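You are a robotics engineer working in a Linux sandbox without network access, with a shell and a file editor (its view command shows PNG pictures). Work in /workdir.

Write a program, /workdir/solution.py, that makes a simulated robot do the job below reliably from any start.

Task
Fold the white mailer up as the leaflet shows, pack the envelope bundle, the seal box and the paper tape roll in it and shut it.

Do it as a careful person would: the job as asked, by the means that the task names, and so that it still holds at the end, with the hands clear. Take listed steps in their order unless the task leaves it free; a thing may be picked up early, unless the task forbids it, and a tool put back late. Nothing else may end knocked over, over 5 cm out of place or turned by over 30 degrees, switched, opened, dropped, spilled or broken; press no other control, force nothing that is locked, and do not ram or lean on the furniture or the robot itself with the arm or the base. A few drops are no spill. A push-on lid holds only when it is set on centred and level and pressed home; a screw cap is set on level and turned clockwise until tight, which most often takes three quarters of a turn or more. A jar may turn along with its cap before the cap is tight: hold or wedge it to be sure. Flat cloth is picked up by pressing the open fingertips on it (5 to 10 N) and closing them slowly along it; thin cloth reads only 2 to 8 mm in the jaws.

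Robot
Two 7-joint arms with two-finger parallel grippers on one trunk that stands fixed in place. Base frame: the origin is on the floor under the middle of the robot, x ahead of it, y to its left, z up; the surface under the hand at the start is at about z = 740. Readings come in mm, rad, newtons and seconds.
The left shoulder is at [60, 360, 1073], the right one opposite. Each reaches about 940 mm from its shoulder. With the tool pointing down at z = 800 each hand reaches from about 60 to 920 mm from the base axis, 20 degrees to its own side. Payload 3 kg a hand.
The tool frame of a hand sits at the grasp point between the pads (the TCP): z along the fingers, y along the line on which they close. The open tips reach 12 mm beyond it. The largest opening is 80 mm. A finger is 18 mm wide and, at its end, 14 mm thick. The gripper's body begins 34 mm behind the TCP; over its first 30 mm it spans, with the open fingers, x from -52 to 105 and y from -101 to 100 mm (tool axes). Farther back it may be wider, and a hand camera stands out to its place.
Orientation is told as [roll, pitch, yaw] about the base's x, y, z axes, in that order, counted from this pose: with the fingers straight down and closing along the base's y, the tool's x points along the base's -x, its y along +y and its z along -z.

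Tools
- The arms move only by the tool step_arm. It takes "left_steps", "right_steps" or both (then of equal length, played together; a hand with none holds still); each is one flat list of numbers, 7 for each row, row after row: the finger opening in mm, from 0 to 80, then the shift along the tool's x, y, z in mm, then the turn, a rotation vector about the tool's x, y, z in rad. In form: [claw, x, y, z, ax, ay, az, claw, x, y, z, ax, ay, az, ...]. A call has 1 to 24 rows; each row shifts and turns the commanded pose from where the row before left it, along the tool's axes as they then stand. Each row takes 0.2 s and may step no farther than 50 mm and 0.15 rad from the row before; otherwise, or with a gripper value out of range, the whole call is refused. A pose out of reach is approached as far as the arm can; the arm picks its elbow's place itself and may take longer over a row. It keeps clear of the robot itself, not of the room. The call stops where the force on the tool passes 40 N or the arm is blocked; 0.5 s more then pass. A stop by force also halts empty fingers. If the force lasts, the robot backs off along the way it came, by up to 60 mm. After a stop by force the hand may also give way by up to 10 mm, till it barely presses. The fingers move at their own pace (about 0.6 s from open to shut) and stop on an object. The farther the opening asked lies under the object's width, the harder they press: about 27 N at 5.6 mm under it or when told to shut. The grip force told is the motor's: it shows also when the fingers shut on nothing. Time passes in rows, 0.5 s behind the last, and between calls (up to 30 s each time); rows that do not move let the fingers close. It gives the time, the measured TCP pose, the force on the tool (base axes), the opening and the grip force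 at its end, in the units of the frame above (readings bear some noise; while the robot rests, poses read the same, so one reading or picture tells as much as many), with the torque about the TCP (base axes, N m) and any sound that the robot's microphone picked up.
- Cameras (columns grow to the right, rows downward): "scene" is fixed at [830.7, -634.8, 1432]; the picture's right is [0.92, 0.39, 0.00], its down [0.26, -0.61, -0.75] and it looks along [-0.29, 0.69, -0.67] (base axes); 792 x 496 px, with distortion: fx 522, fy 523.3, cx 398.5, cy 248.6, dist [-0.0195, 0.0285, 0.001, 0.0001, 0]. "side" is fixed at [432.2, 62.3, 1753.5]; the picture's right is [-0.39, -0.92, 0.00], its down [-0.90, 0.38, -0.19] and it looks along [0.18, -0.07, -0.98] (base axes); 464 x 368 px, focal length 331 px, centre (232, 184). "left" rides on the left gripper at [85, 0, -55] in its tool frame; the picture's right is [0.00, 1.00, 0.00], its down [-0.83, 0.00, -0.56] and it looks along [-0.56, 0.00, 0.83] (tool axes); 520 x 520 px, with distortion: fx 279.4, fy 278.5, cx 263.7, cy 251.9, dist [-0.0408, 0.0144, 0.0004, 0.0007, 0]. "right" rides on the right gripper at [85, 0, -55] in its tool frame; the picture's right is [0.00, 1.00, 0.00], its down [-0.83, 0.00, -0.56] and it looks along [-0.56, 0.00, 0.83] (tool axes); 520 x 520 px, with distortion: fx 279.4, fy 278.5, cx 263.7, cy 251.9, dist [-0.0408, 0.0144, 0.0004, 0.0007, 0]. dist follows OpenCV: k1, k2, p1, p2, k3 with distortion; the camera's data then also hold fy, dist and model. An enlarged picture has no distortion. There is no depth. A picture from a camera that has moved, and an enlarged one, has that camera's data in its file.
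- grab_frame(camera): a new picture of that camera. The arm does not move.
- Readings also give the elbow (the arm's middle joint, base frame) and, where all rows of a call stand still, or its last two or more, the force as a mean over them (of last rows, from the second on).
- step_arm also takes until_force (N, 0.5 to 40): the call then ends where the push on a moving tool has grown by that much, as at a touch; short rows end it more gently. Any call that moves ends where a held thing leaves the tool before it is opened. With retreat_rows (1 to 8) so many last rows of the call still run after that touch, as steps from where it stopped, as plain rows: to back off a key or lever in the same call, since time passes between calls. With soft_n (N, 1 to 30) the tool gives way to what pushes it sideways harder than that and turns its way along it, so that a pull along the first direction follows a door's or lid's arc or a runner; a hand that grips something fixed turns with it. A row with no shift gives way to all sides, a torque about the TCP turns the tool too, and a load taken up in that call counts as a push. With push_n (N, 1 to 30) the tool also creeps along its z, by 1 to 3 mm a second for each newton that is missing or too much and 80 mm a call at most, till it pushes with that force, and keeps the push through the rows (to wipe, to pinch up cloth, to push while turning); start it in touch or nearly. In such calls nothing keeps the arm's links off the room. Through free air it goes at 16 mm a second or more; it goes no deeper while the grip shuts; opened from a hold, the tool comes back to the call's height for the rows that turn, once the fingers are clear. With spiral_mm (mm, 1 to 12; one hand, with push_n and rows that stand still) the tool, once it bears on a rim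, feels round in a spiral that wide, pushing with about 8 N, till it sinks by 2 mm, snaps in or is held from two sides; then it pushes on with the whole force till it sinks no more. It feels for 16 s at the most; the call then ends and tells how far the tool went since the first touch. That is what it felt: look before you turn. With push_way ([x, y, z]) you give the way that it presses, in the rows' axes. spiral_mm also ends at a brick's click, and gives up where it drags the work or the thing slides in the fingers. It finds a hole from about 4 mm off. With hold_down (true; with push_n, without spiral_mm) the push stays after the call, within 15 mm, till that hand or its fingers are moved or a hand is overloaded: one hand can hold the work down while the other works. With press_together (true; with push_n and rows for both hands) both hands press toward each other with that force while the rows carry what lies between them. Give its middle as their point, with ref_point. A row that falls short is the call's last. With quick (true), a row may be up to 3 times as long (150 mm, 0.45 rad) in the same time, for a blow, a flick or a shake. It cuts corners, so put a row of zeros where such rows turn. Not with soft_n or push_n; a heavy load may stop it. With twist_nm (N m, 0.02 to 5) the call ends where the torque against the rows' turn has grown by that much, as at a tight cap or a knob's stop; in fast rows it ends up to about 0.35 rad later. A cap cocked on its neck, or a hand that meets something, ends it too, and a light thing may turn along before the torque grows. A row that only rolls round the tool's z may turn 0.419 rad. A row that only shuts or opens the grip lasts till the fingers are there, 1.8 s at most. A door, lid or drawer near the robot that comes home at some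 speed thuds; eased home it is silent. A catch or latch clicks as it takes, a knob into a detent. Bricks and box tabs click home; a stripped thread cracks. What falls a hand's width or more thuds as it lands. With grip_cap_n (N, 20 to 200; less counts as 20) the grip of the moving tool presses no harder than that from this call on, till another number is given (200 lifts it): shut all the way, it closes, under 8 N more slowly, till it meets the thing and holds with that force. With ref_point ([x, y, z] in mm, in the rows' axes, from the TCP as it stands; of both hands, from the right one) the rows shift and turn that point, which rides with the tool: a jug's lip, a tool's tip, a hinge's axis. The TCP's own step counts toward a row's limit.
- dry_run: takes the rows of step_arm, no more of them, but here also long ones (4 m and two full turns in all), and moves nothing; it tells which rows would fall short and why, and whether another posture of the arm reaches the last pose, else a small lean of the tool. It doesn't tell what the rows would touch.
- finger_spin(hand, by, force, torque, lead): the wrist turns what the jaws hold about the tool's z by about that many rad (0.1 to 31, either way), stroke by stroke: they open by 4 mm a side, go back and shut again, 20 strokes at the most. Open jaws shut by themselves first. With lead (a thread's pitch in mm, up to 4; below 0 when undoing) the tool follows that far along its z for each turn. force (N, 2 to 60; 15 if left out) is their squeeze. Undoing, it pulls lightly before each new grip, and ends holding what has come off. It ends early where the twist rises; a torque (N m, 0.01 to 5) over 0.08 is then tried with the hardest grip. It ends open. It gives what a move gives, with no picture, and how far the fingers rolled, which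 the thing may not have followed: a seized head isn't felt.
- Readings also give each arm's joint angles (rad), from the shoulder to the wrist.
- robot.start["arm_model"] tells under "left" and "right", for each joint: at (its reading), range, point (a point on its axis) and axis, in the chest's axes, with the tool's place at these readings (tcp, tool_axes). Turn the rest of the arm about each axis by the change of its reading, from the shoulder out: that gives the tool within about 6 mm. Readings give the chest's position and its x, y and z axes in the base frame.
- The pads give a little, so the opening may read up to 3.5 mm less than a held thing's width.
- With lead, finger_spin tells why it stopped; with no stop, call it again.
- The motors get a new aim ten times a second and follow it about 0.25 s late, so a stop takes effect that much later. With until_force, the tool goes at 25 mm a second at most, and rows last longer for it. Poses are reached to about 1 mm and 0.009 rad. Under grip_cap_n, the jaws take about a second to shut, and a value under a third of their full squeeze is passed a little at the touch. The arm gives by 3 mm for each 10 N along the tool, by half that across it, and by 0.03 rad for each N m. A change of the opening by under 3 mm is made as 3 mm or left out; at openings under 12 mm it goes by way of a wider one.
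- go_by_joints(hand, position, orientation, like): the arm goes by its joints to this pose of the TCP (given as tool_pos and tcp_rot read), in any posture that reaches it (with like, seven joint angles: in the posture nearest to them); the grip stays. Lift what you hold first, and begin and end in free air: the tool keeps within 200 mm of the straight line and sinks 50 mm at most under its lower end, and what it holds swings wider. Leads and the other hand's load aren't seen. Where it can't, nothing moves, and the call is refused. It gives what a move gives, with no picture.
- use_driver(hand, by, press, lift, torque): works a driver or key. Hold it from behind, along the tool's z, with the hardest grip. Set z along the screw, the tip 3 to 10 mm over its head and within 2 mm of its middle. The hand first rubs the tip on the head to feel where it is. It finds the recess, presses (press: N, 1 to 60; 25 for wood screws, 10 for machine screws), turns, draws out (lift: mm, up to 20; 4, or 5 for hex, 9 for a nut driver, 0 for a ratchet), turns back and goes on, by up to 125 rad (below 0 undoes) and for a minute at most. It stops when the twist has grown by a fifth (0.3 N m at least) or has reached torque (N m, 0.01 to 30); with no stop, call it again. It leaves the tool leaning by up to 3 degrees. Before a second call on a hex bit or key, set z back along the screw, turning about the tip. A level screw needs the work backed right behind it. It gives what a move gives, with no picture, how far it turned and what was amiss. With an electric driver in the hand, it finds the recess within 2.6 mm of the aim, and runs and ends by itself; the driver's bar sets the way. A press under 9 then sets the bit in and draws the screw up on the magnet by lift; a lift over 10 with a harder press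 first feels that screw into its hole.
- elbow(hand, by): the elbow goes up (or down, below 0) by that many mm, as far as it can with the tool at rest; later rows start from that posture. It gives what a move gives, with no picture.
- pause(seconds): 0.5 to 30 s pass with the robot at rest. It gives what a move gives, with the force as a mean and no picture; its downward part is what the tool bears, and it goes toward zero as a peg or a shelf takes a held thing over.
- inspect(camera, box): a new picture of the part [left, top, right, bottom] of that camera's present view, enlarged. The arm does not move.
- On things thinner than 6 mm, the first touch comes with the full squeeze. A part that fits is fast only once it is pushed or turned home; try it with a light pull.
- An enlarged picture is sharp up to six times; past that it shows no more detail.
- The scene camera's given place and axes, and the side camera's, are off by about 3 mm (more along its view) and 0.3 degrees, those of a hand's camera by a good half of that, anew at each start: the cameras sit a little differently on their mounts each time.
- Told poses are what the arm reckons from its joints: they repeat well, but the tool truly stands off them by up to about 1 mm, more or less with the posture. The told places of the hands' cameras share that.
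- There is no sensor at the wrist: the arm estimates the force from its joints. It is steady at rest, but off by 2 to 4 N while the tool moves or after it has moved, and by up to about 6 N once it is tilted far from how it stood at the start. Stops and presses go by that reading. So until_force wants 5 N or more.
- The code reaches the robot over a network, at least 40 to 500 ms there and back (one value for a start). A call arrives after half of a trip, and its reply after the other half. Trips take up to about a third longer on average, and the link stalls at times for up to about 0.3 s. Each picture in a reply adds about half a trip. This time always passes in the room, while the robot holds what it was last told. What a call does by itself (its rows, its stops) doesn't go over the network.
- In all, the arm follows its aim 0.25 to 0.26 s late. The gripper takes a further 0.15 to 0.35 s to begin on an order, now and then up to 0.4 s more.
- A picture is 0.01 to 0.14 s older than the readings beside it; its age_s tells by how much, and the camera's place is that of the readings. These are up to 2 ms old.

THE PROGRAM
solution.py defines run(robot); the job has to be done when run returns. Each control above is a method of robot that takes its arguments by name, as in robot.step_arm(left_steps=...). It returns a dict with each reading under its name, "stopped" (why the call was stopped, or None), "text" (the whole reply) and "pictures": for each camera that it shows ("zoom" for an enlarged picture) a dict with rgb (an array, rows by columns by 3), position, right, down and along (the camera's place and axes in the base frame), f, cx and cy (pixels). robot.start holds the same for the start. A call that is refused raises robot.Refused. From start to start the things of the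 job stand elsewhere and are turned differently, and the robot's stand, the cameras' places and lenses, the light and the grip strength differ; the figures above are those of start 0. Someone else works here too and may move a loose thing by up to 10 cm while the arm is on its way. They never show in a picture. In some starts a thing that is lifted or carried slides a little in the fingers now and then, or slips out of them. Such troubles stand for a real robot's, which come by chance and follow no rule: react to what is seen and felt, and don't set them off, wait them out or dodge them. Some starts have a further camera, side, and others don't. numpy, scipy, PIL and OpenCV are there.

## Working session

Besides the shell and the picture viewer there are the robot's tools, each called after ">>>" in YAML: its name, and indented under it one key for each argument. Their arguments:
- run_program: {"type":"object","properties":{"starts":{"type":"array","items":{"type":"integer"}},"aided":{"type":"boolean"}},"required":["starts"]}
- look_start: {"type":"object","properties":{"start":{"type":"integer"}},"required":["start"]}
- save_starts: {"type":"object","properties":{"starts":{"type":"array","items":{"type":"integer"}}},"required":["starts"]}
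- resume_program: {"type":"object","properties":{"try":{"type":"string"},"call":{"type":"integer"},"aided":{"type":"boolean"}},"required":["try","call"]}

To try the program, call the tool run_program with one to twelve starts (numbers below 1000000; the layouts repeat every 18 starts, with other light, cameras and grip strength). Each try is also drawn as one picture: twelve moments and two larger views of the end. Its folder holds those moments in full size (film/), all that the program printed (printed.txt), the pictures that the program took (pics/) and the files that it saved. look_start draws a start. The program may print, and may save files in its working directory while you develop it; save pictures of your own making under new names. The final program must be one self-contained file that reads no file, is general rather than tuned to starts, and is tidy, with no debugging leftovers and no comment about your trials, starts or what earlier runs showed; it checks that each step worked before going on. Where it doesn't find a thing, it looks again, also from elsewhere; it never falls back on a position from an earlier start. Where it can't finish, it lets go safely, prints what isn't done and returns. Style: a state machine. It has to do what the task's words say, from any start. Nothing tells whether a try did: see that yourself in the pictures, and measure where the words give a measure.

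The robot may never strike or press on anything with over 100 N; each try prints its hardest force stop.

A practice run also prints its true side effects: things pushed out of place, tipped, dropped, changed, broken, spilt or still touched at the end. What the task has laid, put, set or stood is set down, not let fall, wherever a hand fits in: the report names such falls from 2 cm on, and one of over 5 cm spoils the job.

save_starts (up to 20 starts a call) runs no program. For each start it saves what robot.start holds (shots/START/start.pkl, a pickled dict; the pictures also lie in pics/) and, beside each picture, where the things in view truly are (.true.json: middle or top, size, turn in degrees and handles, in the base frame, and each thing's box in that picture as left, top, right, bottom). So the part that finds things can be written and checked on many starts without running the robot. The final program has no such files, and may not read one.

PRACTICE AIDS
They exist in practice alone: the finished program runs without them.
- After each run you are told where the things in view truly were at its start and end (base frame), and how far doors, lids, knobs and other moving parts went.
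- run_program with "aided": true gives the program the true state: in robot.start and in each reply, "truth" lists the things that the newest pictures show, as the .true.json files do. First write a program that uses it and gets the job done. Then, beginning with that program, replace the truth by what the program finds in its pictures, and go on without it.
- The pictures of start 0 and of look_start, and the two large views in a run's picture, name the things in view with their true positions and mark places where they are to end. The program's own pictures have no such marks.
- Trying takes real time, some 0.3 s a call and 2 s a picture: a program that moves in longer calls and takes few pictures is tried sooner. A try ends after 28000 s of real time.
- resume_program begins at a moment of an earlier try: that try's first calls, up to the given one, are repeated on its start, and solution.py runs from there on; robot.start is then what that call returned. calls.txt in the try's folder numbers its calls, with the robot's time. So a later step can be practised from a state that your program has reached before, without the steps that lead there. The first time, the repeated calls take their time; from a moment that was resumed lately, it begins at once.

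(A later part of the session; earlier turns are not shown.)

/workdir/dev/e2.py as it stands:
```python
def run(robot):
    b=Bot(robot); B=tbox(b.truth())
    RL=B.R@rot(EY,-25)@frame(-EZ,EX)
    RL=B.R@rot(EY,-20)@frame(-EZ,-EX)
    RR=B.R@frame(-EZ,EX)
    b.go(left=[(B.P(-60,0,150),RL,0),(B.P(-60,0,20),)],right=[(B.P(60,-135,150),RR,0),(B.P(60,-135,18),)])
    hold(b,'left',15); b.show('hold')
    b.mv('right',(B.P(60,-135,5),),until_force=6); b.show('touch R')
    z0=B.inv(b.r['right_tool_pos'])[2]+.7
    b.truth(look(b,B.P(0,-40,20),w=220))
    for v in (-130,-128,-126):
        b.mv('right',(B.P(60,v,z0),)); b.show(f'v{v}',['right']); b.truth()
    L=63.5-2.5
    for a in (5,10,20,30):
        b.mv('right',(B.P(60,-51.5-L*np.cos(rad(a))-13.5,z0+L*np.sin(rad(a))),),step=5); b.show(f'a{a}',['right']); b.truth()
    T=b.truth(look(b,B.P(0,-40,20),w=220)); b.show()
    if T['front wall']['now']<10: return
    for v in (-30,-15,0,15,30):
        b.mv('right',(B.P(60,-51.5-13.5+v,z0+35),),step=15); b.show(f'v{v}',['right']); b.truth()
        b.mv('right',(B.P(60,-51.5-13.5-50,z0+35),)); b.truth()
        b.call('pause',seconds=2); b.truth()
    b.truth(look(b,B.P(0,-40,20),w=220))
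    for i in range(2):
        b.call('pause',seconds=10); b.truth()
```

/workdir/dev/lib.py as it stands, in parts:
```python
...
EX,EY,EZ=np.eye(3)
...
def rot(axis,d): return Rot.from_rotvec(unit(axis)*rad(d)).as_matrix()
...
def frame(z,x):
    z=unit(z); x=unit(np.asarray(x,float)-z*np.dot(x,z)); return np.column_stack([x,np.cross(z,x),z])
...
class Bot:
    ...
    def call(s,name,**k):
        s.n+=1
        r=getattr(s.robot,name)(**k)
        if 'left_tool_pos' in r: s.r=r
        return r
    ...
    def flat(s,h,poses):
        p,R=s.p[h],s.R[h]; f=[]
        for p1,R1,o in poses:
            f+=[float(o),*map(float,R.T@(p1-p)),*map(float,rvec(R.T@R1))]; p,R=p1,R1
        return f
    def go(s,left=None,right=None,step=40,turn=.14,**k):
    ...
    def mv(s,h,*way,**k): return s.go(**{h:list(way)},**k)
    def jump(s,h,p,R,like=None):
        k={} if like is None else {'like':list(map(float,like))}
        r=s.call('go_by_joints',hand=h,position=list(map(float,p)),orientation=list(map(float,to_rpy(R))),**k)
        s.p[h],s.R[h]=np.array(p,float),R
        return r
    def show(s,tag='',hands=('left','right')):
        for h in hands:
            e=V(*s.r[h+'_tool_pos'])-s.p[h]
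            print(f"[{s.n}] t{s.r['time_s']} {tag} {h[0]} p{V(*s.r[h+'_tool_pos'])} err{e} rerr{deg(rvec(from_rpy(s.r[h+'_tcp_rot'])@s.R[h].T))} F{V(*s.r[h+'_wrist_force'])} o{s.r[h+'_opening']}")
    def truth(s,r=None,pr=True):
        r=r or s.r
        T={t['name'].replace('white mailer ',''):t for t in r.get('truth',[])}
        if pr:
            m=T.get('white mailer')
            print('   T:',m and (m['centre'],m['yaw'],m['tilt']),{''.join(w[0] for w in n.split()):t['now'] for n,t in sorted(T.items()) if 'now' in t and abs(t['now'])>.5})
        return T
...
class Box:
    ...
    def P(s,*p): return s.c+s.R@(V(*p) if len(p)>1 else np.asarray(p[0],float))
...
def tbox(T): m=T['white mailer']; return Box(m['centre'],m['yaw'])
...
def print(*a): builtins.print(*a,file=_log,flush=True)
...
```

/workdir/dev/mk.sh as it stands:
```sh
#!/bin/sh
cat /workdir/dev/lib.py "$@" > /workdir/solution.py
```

>>> run_program:
  starts: [0]
  aided: true

```text
start 0: the program ran to its end; ended at 15 s after 12 calls; force stops 0; side effects: post box is still touched; picture: runs/006_start0/film.png
truly, at the start (base frame, mm): white mailer middle [577.0, 17.0, 742.0], turned -116.0 degrees; envelope bundle middle [601.0, 285.0, 748.0], turned -61.0 degrees; white mailer inside top [580.0, 15.0, 743.0], turned -116.0 degrees; seal box middle [458.0, 253.0, 748.0], turned 26.0 degrees; paper tape roll middle [612.0, -287.0, 748.0], turned 27.0 degrees; white mailer right inner wall middle [497.0, -149.0, 742.0], turned to -0.0 degrees (shut 90.0, open 0.0); white mailer right wall top middle [512.0, -118.0, 742.0], turned to -0.0 degrees (shut 90.0, open 0.0); white mailer right outer wall middle [527.0, -87.0, 742.0], turned to -0.0 degrees (shut 90.0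, open 0.0); white mailer left inner wall middle [657.0, 182.0, 741.0], turned to -0.0 degrees (shut 90.0, open 0.0); white mailer right back ear middle [606.0, -111.0, 741.0], turned to 0.0 degrees (shut 90.0, open 0.0); white mailer left wall top middle [642.0, 152.0, 741.0], turned to -0.0 degrees (shut 90.0, open 0.0); white mailer right front ear middle [459.0, -40.0, 742.0], turned to 0.0 degrees (shut 90.0, open 0.0); white mailer left front ear middle [548.0, 145.0, 742.0], turned to -0.0 degrees (shut 90.0, open 0.0); white mailer right lid wing middle [683.0, -140.0, 741.0], turned to 0.0 degrees (shut 90.0, open 0.0); gusset envelope left flap middle [599.0, -381.0, 741.0], turned to -0.0 degrees (shut 90.0, open 0.0); white mailer left outer wall middle [627.0, 120.0, 742.0], turned to -0.0 degrees (shut 90.0, open 0.0)
truly, at the end (base frame, mm): white mailer middle [578.0, 16.0, 741.0], turned -116.0 degrees; envelope bundle middle [601.0, 285.0, 748.0], turned -61.0 degrees; white mailer inside top [582.0, 15.0, 743.0], turned -116.0 degrees; seal box middle [458.0, 253.0, 748.0], turned 26.0 degrees; paper tape roll middle [612.0, -287.0, 748.0], turned 27.0 degrees; white mailer left outer wall middle [628.0, 120.0, 742.0], turned to 0.1 degrees (shut 90.0, open 0.0); white mailer right front ear middle [460.0, -41.0, 742.0], turned to 0.0 degrees (shut 90.0, open 0.0); white mailer front wall middle [504.0, 52.0, 742.0], turned to 0.2 degrees (shut 90.0, open 0.0); white mailer left wall top middle [643.0, 151.0, 742.0], turned to -0.0 degrees (shut 90.0, open 0.0); white mailer left back ear middle [696.0, 73.0, 742.0], turned to 0.0 degrees (shut 90.0, open 0.0); white mailer left front ear middle [549.0, 144.0, 742.0], turned to 0.0 degrees (shut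 90.0, open 0.0); white mailer back wall middle [653.0, -20.0, 741.0], turned to 0.0 degrees (shut 90.0, open 0.0); white mailer left inner wall middle [658.0, 182.0, 742.0], turned to -0.0 degrees (shut 90.0, open 0.0); white mailer right outer wall middle [528.0, -87.0, 742.0], turned to 0.0 degrees (shut 90.0, open 0.0); white mailer right wall top middle [513.0, -119.0, 742.0], turned to -0.0 degrees (shut 90.0, open 0.0); white mailer left lid wing middle [767.0, 30.0, 742.0], turned to 0.0 degrees (shut 90.0, open 0.0)
truly, parts that move: white mailer right inner wall turns from 90 (shut) to 0 (open) degrees: -0 at the start, -0 to -0 on the way, -0 at the end; white mailer right wall top turns from 90 (shut) to 0 (open) degrees: -0 at the start, -0 to -0 on the way, -0 at the end; white mailer right outer wall turns from 90 (shut) to 0 (open) degrees: -0 at the start, -0 to -0 on the way, 0 at the end; white mailer left inner wall turns from 90 (shut) to 0 (open) degrees: -0 at the start, -0 to -0 on the way, -0 at the end; white mailer right back ear turns from 90 (shut) to 0 (open) degrees: 0 at the start, 0 to 0 on the way, 0 at the end; white mailer left wall top turns from 90 (shut) to 0 (open) degrees: -0 at the start, -0 to -0 on the way, -0 at the end; white mailer right front ear turns from 90 (shut) to 0 (open) degrees: 0 at the start, 0 to 0 on the way, 0 at the end; white mailer left front ear turns from 90 (shut) to 0 (open) degrees: -0 at the start, -0 to -0 on the way, 0 at the end
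```

```bash
cd /workdir; dev/L
```

```text
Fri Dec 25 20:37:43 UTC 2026
/workdir/runs/006_start0
   T: ([577.0, 17.0, 742.0], -116.0, 0) {}
[2] t6.0 hold l p[603.5  71.1 756.7] err[0. 0. 0.] rerr[0. 0. 0.] F[-6.8  1.8 16.5] o0.0
[2] t6.0 hold r p[428.8  22.1 757.8] err[-0.6 -0.2 -0.2] rerr[-0.1 -0.3 -0.1] F[-0.7  1.6  0.6] o0.0
  STOP stopped in row 1 (right hand): the force on the tool changed by as much as was asked; the commanded pose now l
[3] t7.3 touch R l p[603.6  71.1 756.8] err[0.1 0.  0.1] rerr[0. 0. 0.] F[-6.1  1.7 14.4] o0.0
[3] t7.3 touch R r p[429.1  22.6 751.7] err[0. 0. 0.] rerr[0. 0. 0.] F[0.  2.  1.5] o0.0
   T: ([577.0, 17.0, 741.0], -116.0, 0) {}
[5] t8.5 v-130 r p[434.1  19.4 751.9] err[ 0.2 -0.7 -0.5] rerr[0. 0. 0.] F[-1.7  2.3  0.2] o0.0
   T: ([577.0, 17.0, 741.0], -116.0, 0) {}
[6] t9.4 v-128 r p[435.5  18.7 752.1] err[-0.2 -0.5 -0.3] rerr[0. 0. 0.] F[-1.8  2.2  0.2] o0.0
   T: ([577.0, 17.0, 741.0], -116.0, 0) {}
[7] t10.3 v-126 r p[437.1  17.9 752.4] err[-0.3 -0.4 -0. ] rerr[0. 0. 0.] F[-4.1  3.   0.8] o0.0
   T: ([578.0, 17.0, 741.0], -116.0, 0) {}
[8] t11.4 a5 r p[437.4  18.1 756.6] err[-0.3 -0.1 -1.1] rerr[-0.1  0.1 -0. ] F[-3.1  2.5 -2.4] o0.0
   T: ([578.0, 16.0, 741.0], -116.0, 0) {'fw': 3.8}
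[9] t12.5 a10 r p[439.1  18.  763.1] err[0.8 0.1 0.1] rerr[ 0.1 -0.1 -0.1] F[-1.9  3.4 -1.6] o0.0
   T: ([578.0, 16.0, 741.0], -116.0, 0) {}
[10] t13.8 a20 r p[441.   16.1 772.9] err[ 0.2 -0.6 -0.4] rerr[0. 0. 0.] F[-3.1  3.5 -0.3] o0.0
   T: ([578.0, 16.0, 741.0], -116.0, 0) {}
[11] t15.1 a30 r p[444.9  14.1 782.5] err[ 0.1 -0.6 -0.4] rerr[0. 0. 0.] F[-2.6  1.  -0.6] o0.0
   T: ([578.0, 16.0, 741.0], -116.0, 0) {}
   T: ([578.0, 16.0, 741.0], -116.0, 0) {}
[12] t15.1  l p[604.5  70.7 756.5] err[ 1.  -0.4 -0.2] rerr[-0.1 -0.1  0. ] F[-3.4  1.4 14.5] o0.0
[12] t15.1  r p[444.9  14.1 782.5] err[ 0.1 -0.6 -0.4] rerr[0. 0. 0.] F[-2.6  1.  -0.6] o0.0
```

```bash
cd /workdir; sed -i "s/hold(b,'left',15)/hold(b,'left',25)/; s/for v in (-130,-128,-126)/for v in (-127,-124,-122)/; s/L=63.5-2.5/L=63.5-6.5/" dev/e2.py; dev/mk.sh dev/e2.py
```

```text
(no output)
```

>>> run_program:
  starts: [0]
  aided: true

```text
start 0: the program ran to its end; ended at 14 s after 12 calls; force stops 0; side effects: post box is still touched; picture: runs/007_start0/film.png
truly, at the start (base frame, mm): white mailer middle [577.0, 17.0, 742.0], turned -116.0 degrees; envelope bundle middle [601.0, 285.0, 748.0], turned -61.0 degrees; white mailer inside top [580.0, 15.0, 743.0], turned -116.0 degrees; seal box middle [458.0, 253.0, 748.0], turned 26.0 degrees; paper tape roll middle [612.0, -287.0, 748.0], turned 27.0 degrees; white mailer right inner wall middle [497.0, -149.0, 742.0], turned to -0.0 degrees (shut 90.0, open 0.0); white mailer right wall top middle [512.0, -118.0, 742.0], turned to -0.0 degrees (shut 90.0, open 0.0); white mailer right outer wall middle [527.0, -87.0, 742.0], turned to -0.0 degrees (shut 90.0, open 0.0); white mailer left inner wall middle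 [657.0, 182.0, 741.0], turned to -0.0 degrees (shut 90.0, open 0.0); white mailer right back ear middle [606.0, -111.0, 741.0], turned to 0.0 degrees (shut 90.0, open 0.0); white mailer left wall top middle [642.0, 152.0, 741.0], turned to -0.0 degrees (shut 90.0, open 0.0); white mailer right front ear middle [459.0, -40.0, 742.0], turned to 0.0 degrees (shut 90.0, open 0.0); white mailer left front ear middle [548.0, 145.0, 742.0], turned to -0.0 degrees (shut 90.0, open 0.0); white mailer right lid wing middle [683.0, -140.0, 741.0], turned to 0.0 degrees (shut 90.0, open 0.0); gusset envelope left flap middle [599.0, -381.0, 741.0], turned to -0.0 degrees (shut 90.0, open 0.0); white mailer left outer wall middle [627.0, 120.0, 742.0], turned to -0.0 degrees (shut 90.0, open 0.0)
truly, at the end (base frame, mm): white mailer middle [581.0, 16.0, 741.0], turned -115.0 degrees; envelope bundle middle [601.0, 285.0, 748.0], turned -61.0 degrees; white mailer inside top [584.0, 14.0, 743.0], turned -115.0 degrees; seal box middle [458.0, 253.0, 748.0], turned 26.0 degrees; paper tape roll middle [612.0, -287.0, 748.0], turned 27.0 degrees; white mailer left outer wall middle [629.0, 120.0, 742.0], turned to 0.1 degrees (shut 90.0, open 0.0); white mailer right front ear middle [463.0, -43.0, 742.0], turned to 0.0 degrees (shut 90.0, open 0.0); white mailer front wall middle [506.0, 51.0, 741.0], turned to 0.0 degrees (shut 90.0, open 0.0); white mailer left wall top middle [644.0, 151.0, 742.0], turned to -0.0 degrees (shut 90.0, open 0.0); white mailer left back ear middle [698.0, 74.0, 742.0], turned to 0.0 degrees (shut 90.0, open 0.0); white mailer left front ear middle [550.0, 143.0, 741.0], turned to 0.0 degrees (shut 90.0, open 0.0); white mailer back wall middle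 [656.0, -20.0, 741.0], turned to 0.0 degrees (shut 90.0, open 0.0); white mailer left inner wall middle [659.0, 182.0, 742.0], turned to -0.0 degrees (shut 90.0, open 0.0); white mailer right outer wall middle [532.0, -89.0, 742.0], turned to 0.0 degrees (shut 90.0, open 0.0); white mailer right wall top middle [517.0, -120.0, 742.0], turned to 0.0 degrees (shut 90.0, open 0.0); white mailer left lid wing middle [770.0, 32.0, 742.0], turned to 0.0 degrees (shut 90.0, open 0.0)
truly, parts that move: white mailer right inner wall turns from 90 (shut) to 0 (open) degrees: -0 at the start, -0 to -0 on the way, -0 at the end; white mailer right wall top turns from 90 (shut) to 0 (open) degrees: -0 at the start, -0 to -0 on the way, 0 at the end; white mailer right outer wall turns from 90 (shut) to 0 (open) degrees: -0 at the start, -0 to -0 on the way, 0 at the end; white mailer left inner wall turns from 90 (shut) to 0 (open) degrees: -0 at the start, -0 to -0 on the way, -0 at the end; white mailer right back ear turns from 90 (shut) to 0 (open) degrees: 0 at the start, 0 to 0 on the way, 0 at the end; white mailer left wall top turns from 90 (shut) to 0 (open) degrees: -0 at the start, -0 to -0 on the way, -0 at the end; white mailer right front ear turns from 90 (shut) to 0 (open) degrees: 0 at the start, 0 to 0 on the way, 0 at the end; white mailer left front ear turns from 90 (shut) to 0 (open) degrees: -0 at the start, -0 to -0 on the way, 0 at the end
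```

```bash
cd /workdir; dev/L
```

```text
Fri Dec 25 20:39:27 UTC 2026
/workdir/runs/007_start0
   T: ([577.0, 17.0, 742.0], -116.0, 0) {}
[2] t5.8 hold l p[603.4  71.  756.6] err[0. 0. 0.] rerr[0. 0. 0.] F[-9.6  3.6 25.5] o0.0
[2] t5.8 hold r p[428.8  21.9 758. ] err[-0.6 -0.4  0. ] rerr[ 0.  0. -0.] F[-1.   2.1  0.7] o0.0
  STOP stopped in row 1 (right hand): the force on the tool changed by as much as was asked; the commanded pose now l
[3] t7.1 touch R l p[603.5  70.9 756.6] err[ 0.1 -0.1  0. ] rerr[ 0.1 -0.  -0. ] F[-9.3  3.4 25.1] o0.0
[3] t7.1 touch R r p[428.7  22.4 751.6] err[0. 0. 0.] rerr[0. 0. 0.] F[-1.2  1.   3.8] o0.0
   T: ([577.0, 17.0, 741.0], -116.0, 0) {}
[5] t8.3 v-127 r p[436.6  18.3 752. ] err[ 0.  -0.4 -0.3] rerr[ 0.1 -0.1 -0. ] F[-3.   4.   0.6] o0.0
   T: ([577.0, 17.0, 741.0], -116.0, 0) {}
[6] t9.2 v-124 r p[438.3  17.4 752.5] err[-0.9 -0.   0.2] rerr[ 0.1  0.1 -0. ] F[-5.   4.7  0.8] o0.0
   T: ([579.0, 16.0, 741.0], -116.0, 0) {}
[7] t10.1 v-122 r p[439.3  17.1 751.7] err[-1.7  0.5 -0.6] rerr[-0.   0.1 -0. ] F[-7.4  3.7  2.1] o0.0
   T: ([579.0, 16.0, 741.0], -116.0, 0) {}
[8] t11.0 a5 r p[439.6  16.6 756.6] err[-1.6  0.1 -0.7] rerr[0.1 0.2 0.1] F[-4.   4.5 -1. ] o0.0
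   T: ([580.0, 16.0, 741.0], -115.0, 0) {'fw': 4.4}
[9] t11.9 a10 r p[440.1  16.4 760.9] err[-1.7  0.2 -1.3] rerr[0.1 0.2 0.1] F[-3.3  4.6 -2.5] o0.0
   T: ([580.0, 16.0, 741.0], -115.0, 0) {'fw': 8.2}
[10] t13.0 a20 r p[444.6  14.6 771.6] err[ 0.5 -0.4 -0.2] rerr[ 0.2  0.1 -0. ] F[-2.9  2.7  0. ] o0.0
   T: ([581.0, 16.0, 741.0], -115.0, 0) {}
[11] t14.0 a30 r p[448.2  12.7 780.5] err[ 0.3 -0.5 -0.3] rerr[ 0.1 -0.1 -0. ] F[-1.6  1.7  1.2] o0.0
   T: ([581.0, 16.0, 741.0], -115.0, 0) {}
   T: ([581.0, 16.0, 741.0], -115.0, 0) {}
[12] t14.0  l p[606.1  70.  756.6] err[ 2.7 -1.   0. ] rerr[-0.1 -0.4  0.1] F[-4.7  0.3 24.5] o0.0
[12] t14.0  r p[448.2  12.7 780.5] err[ 0.3 -0.5 -0.3] rerr[ 0.1 -0.1 -0. ] F[-1.6  1.7  1.2] o0.0
```

```bash
cd /workdir; sed -i "s/for v in (-127,-124,-122)/for v in (-122,-116)/; s/L=63.5-6.5/L=63.5-13/; s/for a in (5,10,20,30)/for a in (7,15,25,35)/" dev/e2.py; python3 - <<'E'
s=open('/workdir/dev/e2.py').read()
s=s.replace("for v in (-30,-15,0,15,30):","B=tbox(T)\n    for v in (-30,-15,0,15,30,45):").replace("b.call('pause',seconds=2); b.truth()","")
s=s.replace("B.P(60,-51.5-13.5-50,z0+35)","B.P(60,-51.5-13.5-45+max(v,0),z0+35)")
open('/workdir/dev/e2.py','w').write(s)
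E
dev/mk.sh dev/e2.py
```

```text
(no output)
```

>>> run_program:
  starts: [0]
  aided: true

```text
start 0: the program ran to its end; ended at 51 s after 26 calls; force stops 1, the hardest at 40 N; side effects: post box is still touched; picture: runs/008_start0/film.png
truly, at the start (base frame, mm): white mailer middle [577.0, 17.0, 742.0], turned -116.0 degrees; envelope bundle middle [601.0, 285.0, 748.0], turned -61.0 degrees; white mailer inside top [580.0, 15.0, 743.0], turned -116.0 degrees; seal box middle [458.0, 253.0, 748.0], turned 26.0 degrees; paper tape roll middle [612.0, -287.0, 748.0], turned 27.0 degrees; white mailer right inner wall middle [497.0, -149.0, 742.0], turned to -0.0 degrees (shut 90.0, open 0.0); white mailer right wall top middle [512.0, -118.0, 742.0], turned to -0.0 degrees (shut 90.0, open 0.0); white mailer right outer wall middle [527.0, -87.0, 742.0], turned to -0.0 degrees (shut 90.0, open 0.0); white mailer left inner wall middle [657.0, 182.0, 741.0], turned to -0.0 degrees (shut 90.0, open 0.0); white mailer right back ear middle [606.0, -111.0, 741.0], turned to 0.0 degrees (shut 90.0, open 0.0); white mailer left wall top middle [642.0, 152.0, 741.0], turned to -0.0 degrees (shut 90.0, open 0.0); white mailer right front ear middle [459.0, -40.0, 742.0], turned to 0.0 degrees (shut 90.0, open 0.0); white mailer left front ear middle [548.0, 145.0, 742.0], turned to -0.0 degrees (shut 90.0, open 0.0); white mailer right lid wing middle [683.0, -140.0, 741.0], turned to 0.0 degrees (shut 90.0, open 0.0); gusset envelope left flap middle [599.0, -381.0, 741.0], turned to -0.0 degrees (shut 90.0, open 0.0); white mailer left outer wall middle [627.0, 120.0, 742.0], turned to -0.0 degrees (shut 90.0, open 0.0)
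truly, at the end (base frame, mm): white mailer middle [597.0, 12.0, 741.0], turned -109.0 degrees; envelope bundle middle [601.0, 285.0, 748.0], turned -61.0 degrees; white mailer inside top [601.0, 11.0, 743.0], turned -109.0 degrees; seal box middle [458.0, 253.0, 748.0], turned 26.0 degrees; paper tape roll middle [612.0, -287.0, 748.0], turned 27.0 degrees; white mailer left outer wall middle [634.0, 121.0, 742.0], turned to 0.3 degrees (shut 90.0, open 0.0); white mailer left front ear middle [553.0, 136.0, 742.0], turned to 1.1 degrees (shut 90.0, open 0.0); white mailer front wall middle [519.0, 39.0, 742.0], turned to 0.0 degrees (shut 90.0, open 0.0); white mailer left wall top middle [645.0, 154.0, 742.0], turned to 0.1 degrees (shut 90.0, open 0.0); white mailer right front ear middle [486.0, -58.0, 742.0], turned to 0.9 degrees (shut 90.0, open 0.0); white mailer left back ear middle [707.0, 83.0, 742.0], turned to 0.8 degrees (shut 90.0, open 0.0); white mailer back wall middle [675.0, -15.0, 741.0], turned to -0.0 degrees (shut 90.0, open 0.0); white mailer left inner wall middle [656.0, 186.0, 742.0], turned to 0.0 degrees (shut 90.0, open 0.0); white mailer right outer wall middle [560.0, -96.0, 742.0], turned to 0.1 degrees (shut 90.0, open 0.0); white mailer left lid wing middle [783.0, 49.0, 742.0], turned to 0.7 degrees (shut 90.0, open 0.0); white mailer lid middle [752.0, -41.0, 742.0], turned to 0.3 degrees (shut 90.0, open 0.0)
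truly, parts that move: white mailer right inner wall turns from 90 (shut) to 0 (open) degrees: -0 at the start, -0.1 to -0 on the way, -0.1 at the end; white mailer right wall top turns from 90 (shut) to 0 (open) degrees: -0 at the start, -0.2 to -0 on the way, -0.2 at the end; white mailer right outer wall turns from 90 (shut) to 0 (open) degrees: -0 at the start, -0 to 0.2 on the way, 0.1 at the end; white mailer left inner wall turns from 90 (shut) to 0 (open) degrees: -0 at the start, -0 to -0 on the way, 0 at the end; white mailer right back ear turns from 90 (shut) to 0 (open) degrees: 0 at the start, 0 to 0 on the way, 0 at the end; white mailer left wall top turns from 90 (shut) to 0 (open) degrees: -0 at the start, -0 to 0.1 on the way, 0.1 at the end; white mailer right front ear turns from 90 (shut) to 0 (open) degrees: 0 at the start, 0 to 1 on the way, 0.9 at the end; white mailer left front ear turns from 90 (shut) to 0 (open) degrees: -0 at the start, -0 to 2.5 on the way, 1.1 at the end
```

```bash
cd /workdir; dev/L
```

```text
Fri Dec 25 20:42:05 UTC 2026
/workdir/runs/008_start0
   T: ([577.0, 17.0, 742.0], -116.0, 0) {}
[2] t6.0 hold l p[603.5  70.8 756.6] err[0. 0. 0.] rerr[0. 0. 0.] F[-10.5   3.   25.7] o0.0
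[2] t6.0 hold r p[428.6  21.9 758.2] err[-0.8 -0.4  0.2] rerr[-0.2 -0.2 -0.1] F[-1.3  1.4  1.3] o0.0
  STOP stopped in row 1 (right hand): the force on the tool changed by as much as was asked; the commanded pose now l
[3] t7.3 touch R l p[603.6  70.7 756.6] err[ 0.1 -0.1  0. ] rerr[0. 0. 0.] F[-10.5   2.9  25.5] o0.0
[3] t7.3 touch R r p[428.9  22.7 751.6] err[0. 0. 0.] rerr[0. 0. 0.] F[0.  1.1 3.2] o0.0
   T: ([577.0, 17.0, 741.0], -116.0, 0) {}
  STOP stopped in row 1 (left hand): the force on the tool passed its limit at 40 N (the readings are from after the 
[5] t8.7 v-122 r p[438.1  17.4 751.6] err[0. 0. 0.] rerr[0. 0. 0.] F[-1.2  1.6  0.9] o0.0
   T: ([580.0, 16.0, 741.0], -115.0, 0) {}
[6] t9.6 v-116 r p[445.   13.7 751.8] err[-1.4 -0.2 -0.5] rerr[0.1 0.1 0.1] F[-4.6  1.3  0.3] o0.0
   T: ([585.0, 14.0, 741.0], -114.0, 0) {}
[7] t10.7 a7 r p[446.4  13.5 758.1] err[-0.8 -0.  -0.4] rerr[ 0.1 -0.   0. ] F[-2.4  1.8 -1.1] o0.0
   T: ([586.0, 14.0, 743.0], -114.0, 1) {'fw': 4.0, 'lbe': 0.8, 'llw': 0.7, 'low': 0.8}
[8] t11.8 a15 r p[447.6  12.4 764.8] err[-0.8 -0.5 -0.6] rerr[-0.   0.1  0.1] F[-3.2  1.7 -2.9] o0.0
   T: ([587.0, 14.0, 745.0], -114.0, 2) {'fw': 6.3, 'lbe': 2.3, 'lfe': 1.7, 'llw': 2.1, 'low': 2.4}
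[9] t13.0 a25 r p[449.4  11.6 772.8] err[-1.7 -0.  -0.8] rerr[0.1 0.1 0.1] F[-4.9  1.8 -2.6] o0.0
   T: ([588.0, 13.0, 748.0], -113.0, 4) {'fw': 9.1, 'lbe': 3.9, 'lfe': 2.4, 'llw': 3.8, 'low': 4.1}
[10] t14.0 a35 r p[452.6   9.7 780.4] err[-2.5 -0.  -0.9] rerr[-0.1  0.2  0.1] F[-6.5  0.8 -1.7] o0.0
   T: ([589.0, 13.0, 749.0], -113.0, 5) {'fw': 12.8, 'lbe': 4.9, 'lfe': 2.5, 'llw': 4.8, 'low': 5.2}
   T: ([589.0, 13.0, 749.0], -113.0, 5) {'fw': 12.8, 'lbe': 4.9, 'lfe': 2.5, 'llw': 4.8, 'low': 5.2}
[11] t14.0  l p[605.7  70.  759.2] err[ 2.2 -0.8  2.6] rerr[-0.1 -0.6  0.2] F[ 3.2 -1.4  5.7] o0.0
[11] t14.0  r p[452.6   9.7 780.4] err[-2.5 -0.  -0.9] rerr[-0.1  0.2  0.1] F[-6.5  0.8 -1.7] o0.0
[12] t16.1 v-30 r p[477.6  -5.4 787.5] err[-0.5 -0.3  0.2] rerr[ 0.   0.1 -0. ] F[-0.6  1.8  2.2] o0.0
   T: ([597.0, 13.0, 741.0], -109.0, 0) {'lbe': 0.8, 'lfe': 1.1, 'rfe': 1.0}
   T: ([597.0, 12.0, 741.0], -109.0, 0) {'lbe': 0.8, 'lfe': 1.1, 'llw': 0.8, 'rfe': 1.0}
[14] t18.1 v-15 r p[477.8  -5.5 786.9] err[-14.1   5.5  -0.4] rerr[ 0.   0.1 -0. ] F[-2.3  3.3  1.5] o0.0
   T: ([597.0, 12.0, 741.0], -109.0, 0) {'lbe': 0.8, 'lfe': 1.1, 'rfe': 1.0}
   T: ([597.0, 12.0, 741.0], -109.0, 0) {'lbe': 0.8, 'lfe': 1.1, 'llw': 0.8, 'rfe': 1.0}
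[16] t20.2 v0 r p[477.5  -5.4 787.5] err[-28.2  11.4   0.2] rerr[ 0.   0.1 -0. ] F[-3.1  4.4  0.8] o0.0
   T: ([597.0, 12.0, 741.0], -109.0, 0) {'lbe': 0.8, 'lfe': 1.1, 'rfe': 1.0}
   T: ([597.0, 12.0, 741.0], -109.0, 0) {'lbe': 0.8, 'lfe': 1.1, 'llw': 0.8, 'rfe': 1.0}
[18] t22.9 v15 r p[478.1  -5.6 787.4] err[-41.4  17.1   0.1] rerr[ 0.   0.1 -0. ] F[-4.4  3.7  0.6] o0.0
   T: ([597.0, 12.0, 741.0], -109.0, 0) {'lbe': 0.8, 'lfe': 1.1, 'rfe': 1.0}
   T: ([597.0, 12.0, 741.0], -109.0, 0) {'lbe': 0.8, 'lfe': 1.1, 'llw': 0.8, 'rfe': 1.0}
[20] t25.6 v30 r p[478.1  -5.3 787.4] err[-55.2  23.3   0.1] rerr[ 0.   0.1 -0. ] F[-3.6  2.5  0.7] o0.0
   T: ([597.0, 12.0, 741.0], -109.0, 0) {'lbe': 0.8, 'lfe': 1.1, 'rfe': 1.0}
   T: ([597.0, 12.0, 741.0], -109.0, 0) {'lbe': 0.8, 'lfe': 1.1, 'llw': 0.8, 'rfe': 1.0}
[22] t28.4 v45 r p[477.8  -5.1 787. ] err[-69.3  29.3  -0.3] rerr[ 0.   0.1 -0. ] F[-1.6  2.2  1.3] o0.0
   T: ([597.0, 12.0, 741.0], -109.0, 0) {'lbe': 0.8, 'lfe': 1.1, 'rfe': 1.0}
   T: ([597.0, 12.0, 741.0], -109.0, 0) {'lbe': 0.8, 'lfe': 1.1, 'llw': 0.8, 'rfe': 1.0}
   T: ([597.0, 12.0, 741.0], -109.0, 0) {'lbe': 0.8, 'lfe': 1.1, 'llw': 0.8, 'rfe': 1.0}
   T: ([597.0, 12.0, 741.0], -109.0, 0) {'lbe': 0.8, 'lfe': 1.1, 'llw': 0.8, 'rfe': 1.0}
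   T: ([597.0, 12.0, 741.0], -109.0, 0) {'lbe': 0.8, 'lfe': 1.1, 'llw': 0.7, 'rfe': 0.9}
```

View /workdir/runs/008_start0/film.png

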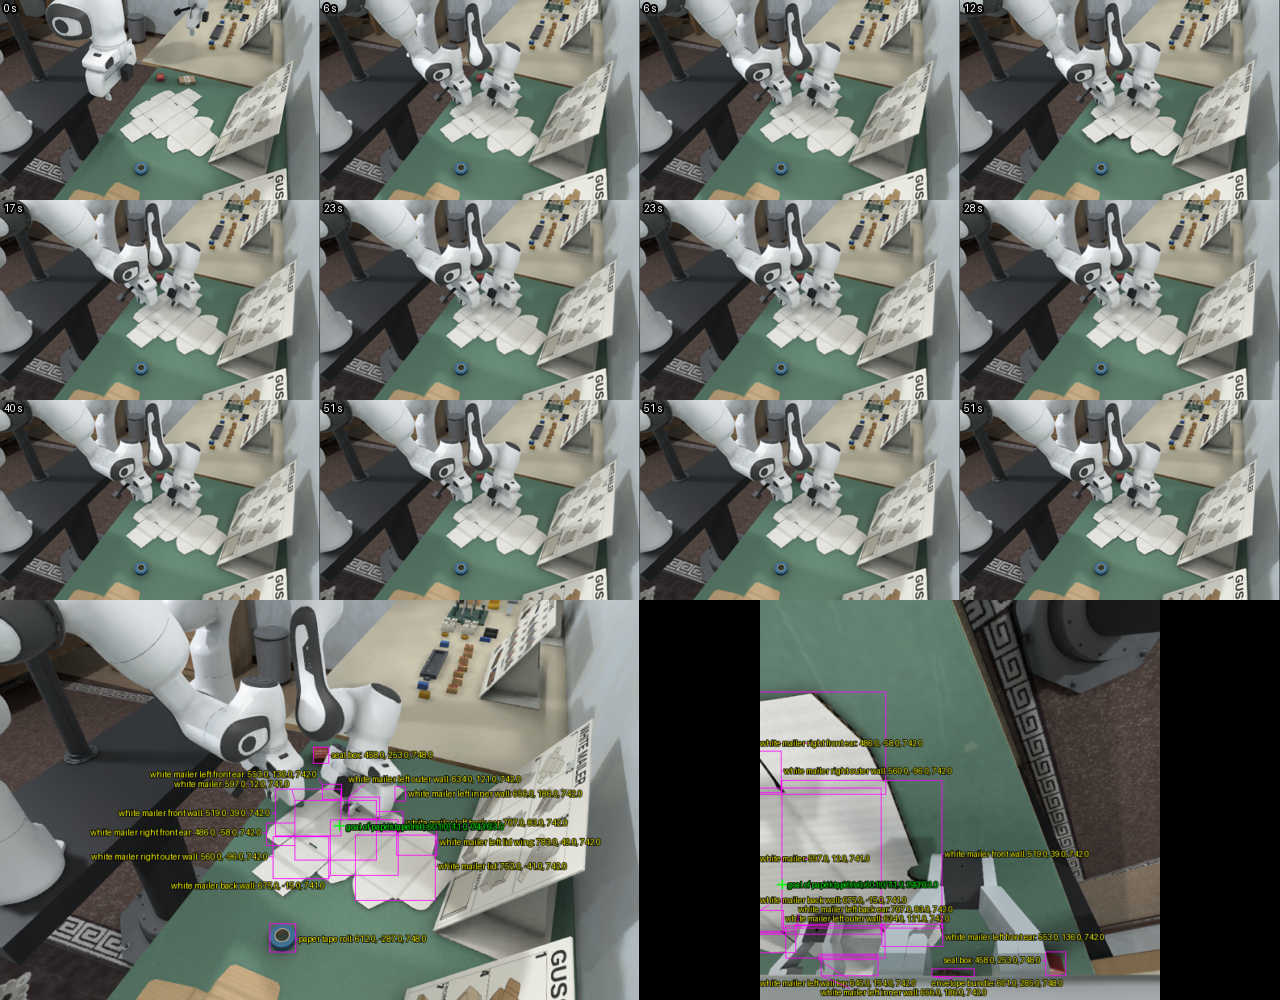

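```bash
cd /workdir; cat > dev/e3.py <<'E'
def run(robot):
    b=Bot(robot); B=Box((580,0),-90)
    first=True
    for tl,cl in ((0,-1),(20,-1),(35,1)):
        b.go(left=[(B.P(-120,0,200),B.R@rot(EY,-tl)@frame(-EZ,EX*cl),0)],right=[(B.P(200,0,200),None,0)]) if cl<0 else b.jump('left',B.P(-120,0,200),B.R@rot(EY,-tl)@frame(-EZ,EX*cl))
        b.mv('left',(B.P(-60,0,200),)); b.show(); print(b.r['left_elbow'],b.r['left_joint angles'])
        for tr,cr in ((0,EX),(20,EX),(0,-EY),(20,-EY),(0,EY),(35,-EX)):
            for dv in (0,-80):
                R=B.R@rot(EY,tr)@frame(-EZ,cr)
                way=[(B.P(200,dv,200),R,0)]+[(B.P(u,dv,200),R,0) for u in range(160,-61,-10)]
                r=b.call('dry_run',right_steps=b.flat('right',way))
                print(tl,cl,tr,cr,dv,r['text'][:600 if first else 260]); 
                if first: print({k:v for k,v in r.items() if k not in('text','truth')})
                first=False
        b.mv('left',(B.P(-120,0,200),))
E
dev/mk.sh dev/e3.py
```

```text
(no output)
```

>>> run_program:
  starts: [2]

```text
start 2: the program ran to its end; ended at 31 s after 45 calls; force stops 0; side effects: none; picture: runs/009_start2/film.png
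truly, at the start (base frame, mm): white mailer middle [558.0, -100.0, 741.0], turned -93.0 degrees; envelope bundle middle [657.0, 190.0, 748.0], turned -80.0 degrees; white mailer inside top [562.0, -101.0, 743.0], turned -93.0 degrees; seal box middle [758.0, 138.0, 748.0], turned 129.0 degrees; paper tape roll middle [695.0, -286.0, 748.0], turned 103.0 degrees; white mailer right wall top middle [549.0, -250.0, 741.0], turned to -0.0 degrees (shut 90.0, open 0.0); white mailer right outer wall middle [551.0, -215.0, 741.0], turned to -0.0 degrees (shut 90.0, open 0.0); white mailer right inner wall middle [547.0, -284.0, 741.0], turned to -0.0 degrees (shut 90.0, open 0.0); white mailer right front ear middle [471.0, -198.0, 741.0], turned to -0.0 degrees (shut 90.0, open 0.0); white mailer right back ear middle [634.0, -208.0, 741.0], turned to 0.0 degrees (shut 90.0, open 0.0); white mailer front wall middle [476.0, -96.0, 741.0], turned to 0.0 degrees (shut 90.0, open 0.0); white mailer left inner wall middle [569.0, 83.0, 741.0], turned to -0.0 degrees (shut 90.0, open 0.0); white mailer back wall middle [641.0, -105.0, 741.0], turned to -0.0 degrees (shut 90.0, open 0.0); white mailer right lid wing middle [717.0, -205.0, 741.0], turned to 0.0 degrees (shut 90.0, open 0.0); white mailer left wall top middle [567.0, 49.0, 741.0], turned to -0.0 degrees (shut 90.0, open 0.0); white mailer left back ear middle [646.0, -3.0, 741.0], turned to 0.0 degrees (shut 90.0, open 0.0)
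truly, at the end (base frame, mm): white mailer middle [558.0, -100.0, 741.0], turned -93.0 degrees; envelope bundle middle [657.0, 190.0, 748.0], turned -80.0 degrees; white mailer inside top [562.0, -101.0, 743.0], turned -93.0 degrees; seal box middle [758.0, 138.0, 748.0], turned 129.0 degrees; paper tape roll middle [695.0, -286.0, 748.0], turned 103.0 degrees; white mailer right outer wall middle [551.0, -215.0, 741.0], turned to -0.0 degrees (shut 90.0, open 0.0); white mailer left inner wall middle [569.0, 83.0, 741.0], turned to -0.0 degrees (shut 90.0, open 0.0); white mailer right back ear middle [634.0, -208.0, 741.0], turned to 0.0 degrees (shut 90.0, open 0.0); white mailer right wall top middle [549.0, -250.0, 741.0], turned to -0.0 degrees (shut 90.0, open 0.0); white mailer left wall top middle [567.0, 49.0, 741.0], turned to -0.0 degrees (shut 90.0, open 0.0); white mailer right inner wall middle [547.0, -284.0, 741.0], turned to -0.0 degrees (shut 90.0, open 0.0); white mailer left outer wall middle [565.0, 14.0, 741.0], turned to -0.0 degrees (shut 90.0, open 0.0); white mailer right front ear middle [471.0, -198.0, 741.0], turned to -0.0 degrees (shut 90.0, open 0.0); white mailer back wall middle [641.0, -105.0, 741.0], turned to -0.0 degrees (shut 90.0, open 0.0); white mailer right lid wing middle [717.0, -205.0, 741.0], turned to 0.0 degrees (shut 90.0, open 0.0); white mailer left back ear middle [646.0, -3.0, 741.0], turned to 0.0 degrees (shut 90.0, open 0.0)
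truly, parts that move: white mailer right wall top turns from 90 (shut) to 0 (open) degrees: -0 at the start, -0 to -0 on the way, -0 at the end; white mailer right outer wall turns from 90 (shut) to 0 (open) degrees: -0 at the start, -0 to -0 on the way, -0 at the end; white mailer right inner wall turns from 90 (shut) to 0 (open) degrees: -0 at the start, -0 to -0 on the way, -0 at the end; white mailer right front ear turns from 90 (shut) to 0 (open) degrees: -0 at the start, -0 to -0 on the way, -0 at the end; white mailer right back ear turns from 90 (shut) to 0 (open) degrees: 0 at the start, 0 to 0 on the way, 0 at the end; white mailer front wall turns from 90 (shut) to 0 (open) degrees: 0 at the start, 0 to 0 on the way, 0 at the end; white mailer left inner wall turns from 90 (shut) to 0 (open) degrees: -0 at the start, -0 to -0 on the way, -0 at the end; white mailer back wall turns from 90 (shut) to 0 (open) degrees: -0 at the start, -0 to -0 on the way, -0 at the end
```

```bash
cd /workdir; dev/L | cut -c1-700
```

```text
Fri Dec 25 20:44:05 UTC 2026
/workdir/runs/009_start2
[2] t4.4  l p[580.4  59.5 940.3] err[ 0.4 -0.5  0.3] rerr[ 0.3 -0.  -0.1] F[-0.2  1.6 -0.4] o0.0
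[2] t4.4  r p[ 578.8 -199.6  939.5] err[-1.2  0.4 -0.5] rerr[-0.1 -0.3 -0.1] F[-0.2 -0.3 -0.1] o0.0
[226.9, 297.9, 1346.1] [0.204, 0.332, 0.337, 2.002, -0.152, 0.834, -0.946]
0 -1 0 [1. 0. 0.] 0 right hand would fall short: row 15, 16, 17, 18, 19, 20, 21, 22, 23, 24 (row 15: the arm would meet the other arm; short by 9.0 mm and 0.0 rad; no clear posture reaches the last pose from here)
{'stopped': None, 'right hand would fall short': 'row 15, 16, 17, 18, 19, 20, 21, 22, 23, 24 (row 15: the arm would meet the other arm; short by 9.0 mm and 0.0 rad; no clear posture reaches the last pose from here)', 'pictures': {}}
0 -1 0 [1. 0. 0.] -80 right hand would fall short: row 14, 15, 16, 17, 18, 19, 20, 21, 22, 23, 24 (row 14: the arm would meet the other arm; short by 8.0 mm and 0.0 rad; no clear posture reaches the last pose from here)
0 -1 20 [1. 0. 0.] 0 right hand would fall short: row 21, 22, 23, 24 (row 21: the arm would meet the other arm; short by 9.0 mm and 0.0 rad; no clear posture reaches the last pose from here; it does with the tool turned by [0.367, 0.349, 0.122] rad about the base axes)
0 -1 20 [1. 0. 0.] -80 right hand would fall short: row 21, 22, 23, 24 (row 21: the arm would meet the other arm; short by 9.0 mm and 0.0 rad; no clear posture reaches the last pose from here; it does with the tool turned by [0.262, 0.0, 0.0] rad about the base axes)
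0 -1 0 [-0. -1. -0.] 0 right hand would fall short: row 15, 16, 17, 18, 19, 20, 21, 22, 23, 24 (row 15: the arm would meet the other arm; short by 9.0 mm and 0.0 rad; no clear posture reaches the last pose from here)
0 -1 0 [-0. -1. -0.] -80 right hand would fall short: row 14, 15, 16, 17, 18, 19, 20, 21, 22, 23, 24 (row 14: the arm would meet the other arm; short by 7.0 mm and 0.0 rad; no clear posture reaches the last pose from here)
0 -1 20 [-0. -1. -0.] 0 right hand would fall short: row 21, 22, 23, 24 (row 21: the arm would meet the other arm; short by 9.0 mm and 0.0 rad; no clear posture reaches the last pose from here; it does with the tool turned by [0.367, -0.349, -0.122] rad about the base axes)
0 -1 20 [-0. -1. -0.] -80 right hand would fall short: row 21, 22, 23, 24 (row 21: the arm would meet the other arm; short by 9.0 mm and 0.0 rad; no clear posture reaches the last pose from here; it does with the tool turned by [0.367, -0.349, -0.122] rad about the base axes)
0 -1 0 [0. 1. 0.] 0 right hand would fall short: row 15, 16, 17, 18, 19, 20, 21, 22, 23, 24 (row 15: the arm would meet the other arm; short by 9.0 mm and 0.0 rad; no clear posture reaches the last pose from here)
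0 -1 0 [0. 1. 0.] -80 right hand would fall short: row 14, 15, 16, 17, 18, 19, 20, 21, 22, 23, 24 (row 14: the arm would meet the other arm; short by 8.0 mm and 0.0 rad; no clear posture reaches the last pose from here)
0 -1 35 [-1. -0. -0.] 0 right hand would fall short: row 22, 23, 24 (row 22: the arm would meet the other arm; short by 9.0 mm and 0.0 rad; another posture of the arm reaches the last pose)
0 -1 35 [-1. -0. -0.] -80 every row is in reach
[17] t13.1  l p[579.8  59.4 940.1] err[-0.2 -0.6  0.1] rerr[ 0.3 -0.1 -0.2] F[-1.3  1.   0.3] o0.0
[17] t13.1  r p[ 579.9 -199.9  939.9] err[-0.1  0.1 -0.1] rerr[-0.1 -0.3 -0.1] F[ 0.2 -0.1  0.7] o0.0
[222.1, 318.0, 1354.0] [0.031, 0.297, 0.457, 2.131, 0.314, 0.609, -1.358]
20 -1 0 [1. 0. 0.] 0 right hand would fall short: row 21, 22, 23, 24 (row 21: the arm would meet the other arm; short by 10.0 mm and 0.0 rad; no clear posture reaches the last pose from here; it does with the tool turned by [0.262, 0.0, 0.0] rad about the base axes)
20 -1 0 [1. 0. 0.] -80 right hand would fall short: row 16, 17, 18, 19, 20, 21, 22, 23, 24 (row 16: the arm would meet the other arm; short by 4.0 mm and 0.0 rad; no clear posture reaches the last pose from here; it does with the tool turned by [0.524, 0.0, 0.0] rad about the base a
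20 -1 20 [1. 0. 0.] 0 every row is in reach
20 -1 20 [1. 0. 0.] -80 right hand would fall short: row 23, 24 (row 23: the arm would meet the other arm; short by 10.0 mm and 0.0 rad; no clear posture reaches the last pose from here; it does with the tool turned by [0.192, 0.175, 0.07] rad about the base axes)
20 -1 0 [-0. -1. -0.] 0 right hand would fall short: row 21, 22, 23, 24 (row 21: the arm would meet the other arm; short by 10.0 mm and 0.0 rad; no clear posture reaches the last pose from here; it does with the tool turned by [0.367, 0.367, 0.0] rad about the base axes)
20 -1 0 [-0. -1. -0.] -80 right hand would fall short: row 16, 17, 18, 19, 20, 21, 22, 23, 24 (row 16: the arm would meet the other arm; short by 4.0 mm and 0.0 rad; no clear posture reaches the last pose from here; it does with the tool turned by [0.367, -0.367, 0.0] rad about the bas
20 -1 20 [-0. -1. -0.] 0 right hand would fall short: row 24 (row 24: the arm would meet the other arm; short by 10.0 mm and 0.0 rad; no clear posture reaches the last pose from here; it does with the tool turned by [0.0, 0.244, 0.087] rad about the base axes)
20 -1 20 [-0. -1. -0.] -80 right hand would fall short: row 23, 24 (row 23: the arm would meet the other arm; short by 9.0 mm and 0.0 rad; no clear posture reaches the last pose from here; it does with the tool turned by [0.262, 0.0, 0.0] rad about the base axes)
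20 -1 0 [0. 1. 0.] 0 right hand would fall short: row 21, 22, 23, 24 (row 21: the arm would meet the other arm; short by 10.0 mm and 0.0 rad; no clear posture reaches the last pose from here; it does with the tool turned by [0.524, 0.0, 0.0] rad about the base axes)
20 -1 0 [0. 1. 0.] -80 right hand would fall short: row 16, 17, 18, 19, 20, 21, 22, 23, 24 (row 16: the arm would meet the other arm; short by 4.0 mm and 0.0 rad; no clear posture reaches the last pose from here; it does with the tool turned by [0.524, 0.0, 0.0] rad about the base a
20 -1 35 [-1. -0. -0.] 0 every row is in reach
20 -1 35 [-1. -0. -0.] -80 every row is in reach
[32] t24.8  l p[580.7  59.9 940.4] err[ 0.7 -0.1  0.4] rerr[ 0.2 -0.1 -0.2] F[ 0.1  1.9 -0.9] o0.0
[32] t24.8  r p[ 579.9 -199.8  939.7] err[-0.1  0.2 -0.3] rerr[-0.1 -0.3 -0.1] F[-0.3  0.4 -0.1] o0.0
[203.9, 280.0, 1355.1] [0.588, 0.274, -0.159, 2.135, 0.995, 0.719, 1.239]
35 1 0 [1. 0. 0.] 0 right hand would fall short: row 19, 20, 21, 22, 23, 24 (row 19: the arm would meet the other arm; short by 5.0 mm and 0.0 rad; no clear posture reaches the last pose from here; it does with the tool turned by [0.262, 0.0, 0.0] rad about the base axes)
35 1 0 [1. 0. 0.] -80 right hand would fall short: row 18, 19, 20, 21, 22, 23, 24 (row 18: the arm would meet the other arm; short by 4.0 mm and 0.0 rad; no clear posture reaches the last pose from here; it does with the tool turned by [0.192, -0.192, 0.0] rad about the base axes)
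35 1 20 [1. 0. 0.] 0 every row is in reach
35 1 20 [1. 0. 0.] -80 every row is in reach
35 1 0 [-0. -1. -0.] 0 right hand would fall short: row 19, 20, 21, 22, 23, 24 (row 19: the arm would meet the other arm; short by 10.0 mm and 0.0 rad; no clear posture reaches the last pose from here; it does with the tool turned by [0.262, 0.0, 0.0] rad about the base axes)
35 1 0 [-0. -1. -0.] -80 right hand would fall short: row 18, 19, 20, 21, 22, 23, 24 (row 18: the arm would meet the other arm; short by 4.0 mm and 0.0 rad; no clear posture reaches the last pose from here; it does with the tool turned by [0.192, -0.192, 0.0] rad about the base axes)
35 1 20 [-0. -1. -0.] 0 every row is in reach
35 1 20 [-0. -1. -0.] -80 every row is in reach
35 1 0 [0. 1. 0.] 0 right hand would fall short: row 20, 21, 22, 23, 24 (row 20: the arm would meet the other arm; short by 9.0 mm and 0.0 rad; no clear posture reaches the last pose from here; it does with the tool turned by [0.262, 0.0, 0.0] rad about the base axes)
35 1 0 [0. 1. 0.] -80 right hand would fall short: row 18, 19, 20, 21, 22, 23, 24 (row 18: the arm would meet the other arm; short by 4.0 mm and 0.0 rad; no clear posture reaches the last pose from here; it does with the tool turned by [0.192, -0.192, 0.0] rad about the base axes)
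35 1 35 [-1. -0. -0.] 0 every row is in reach
35 1 35 [-1. -0. -0.] -80 every row is in reach
```

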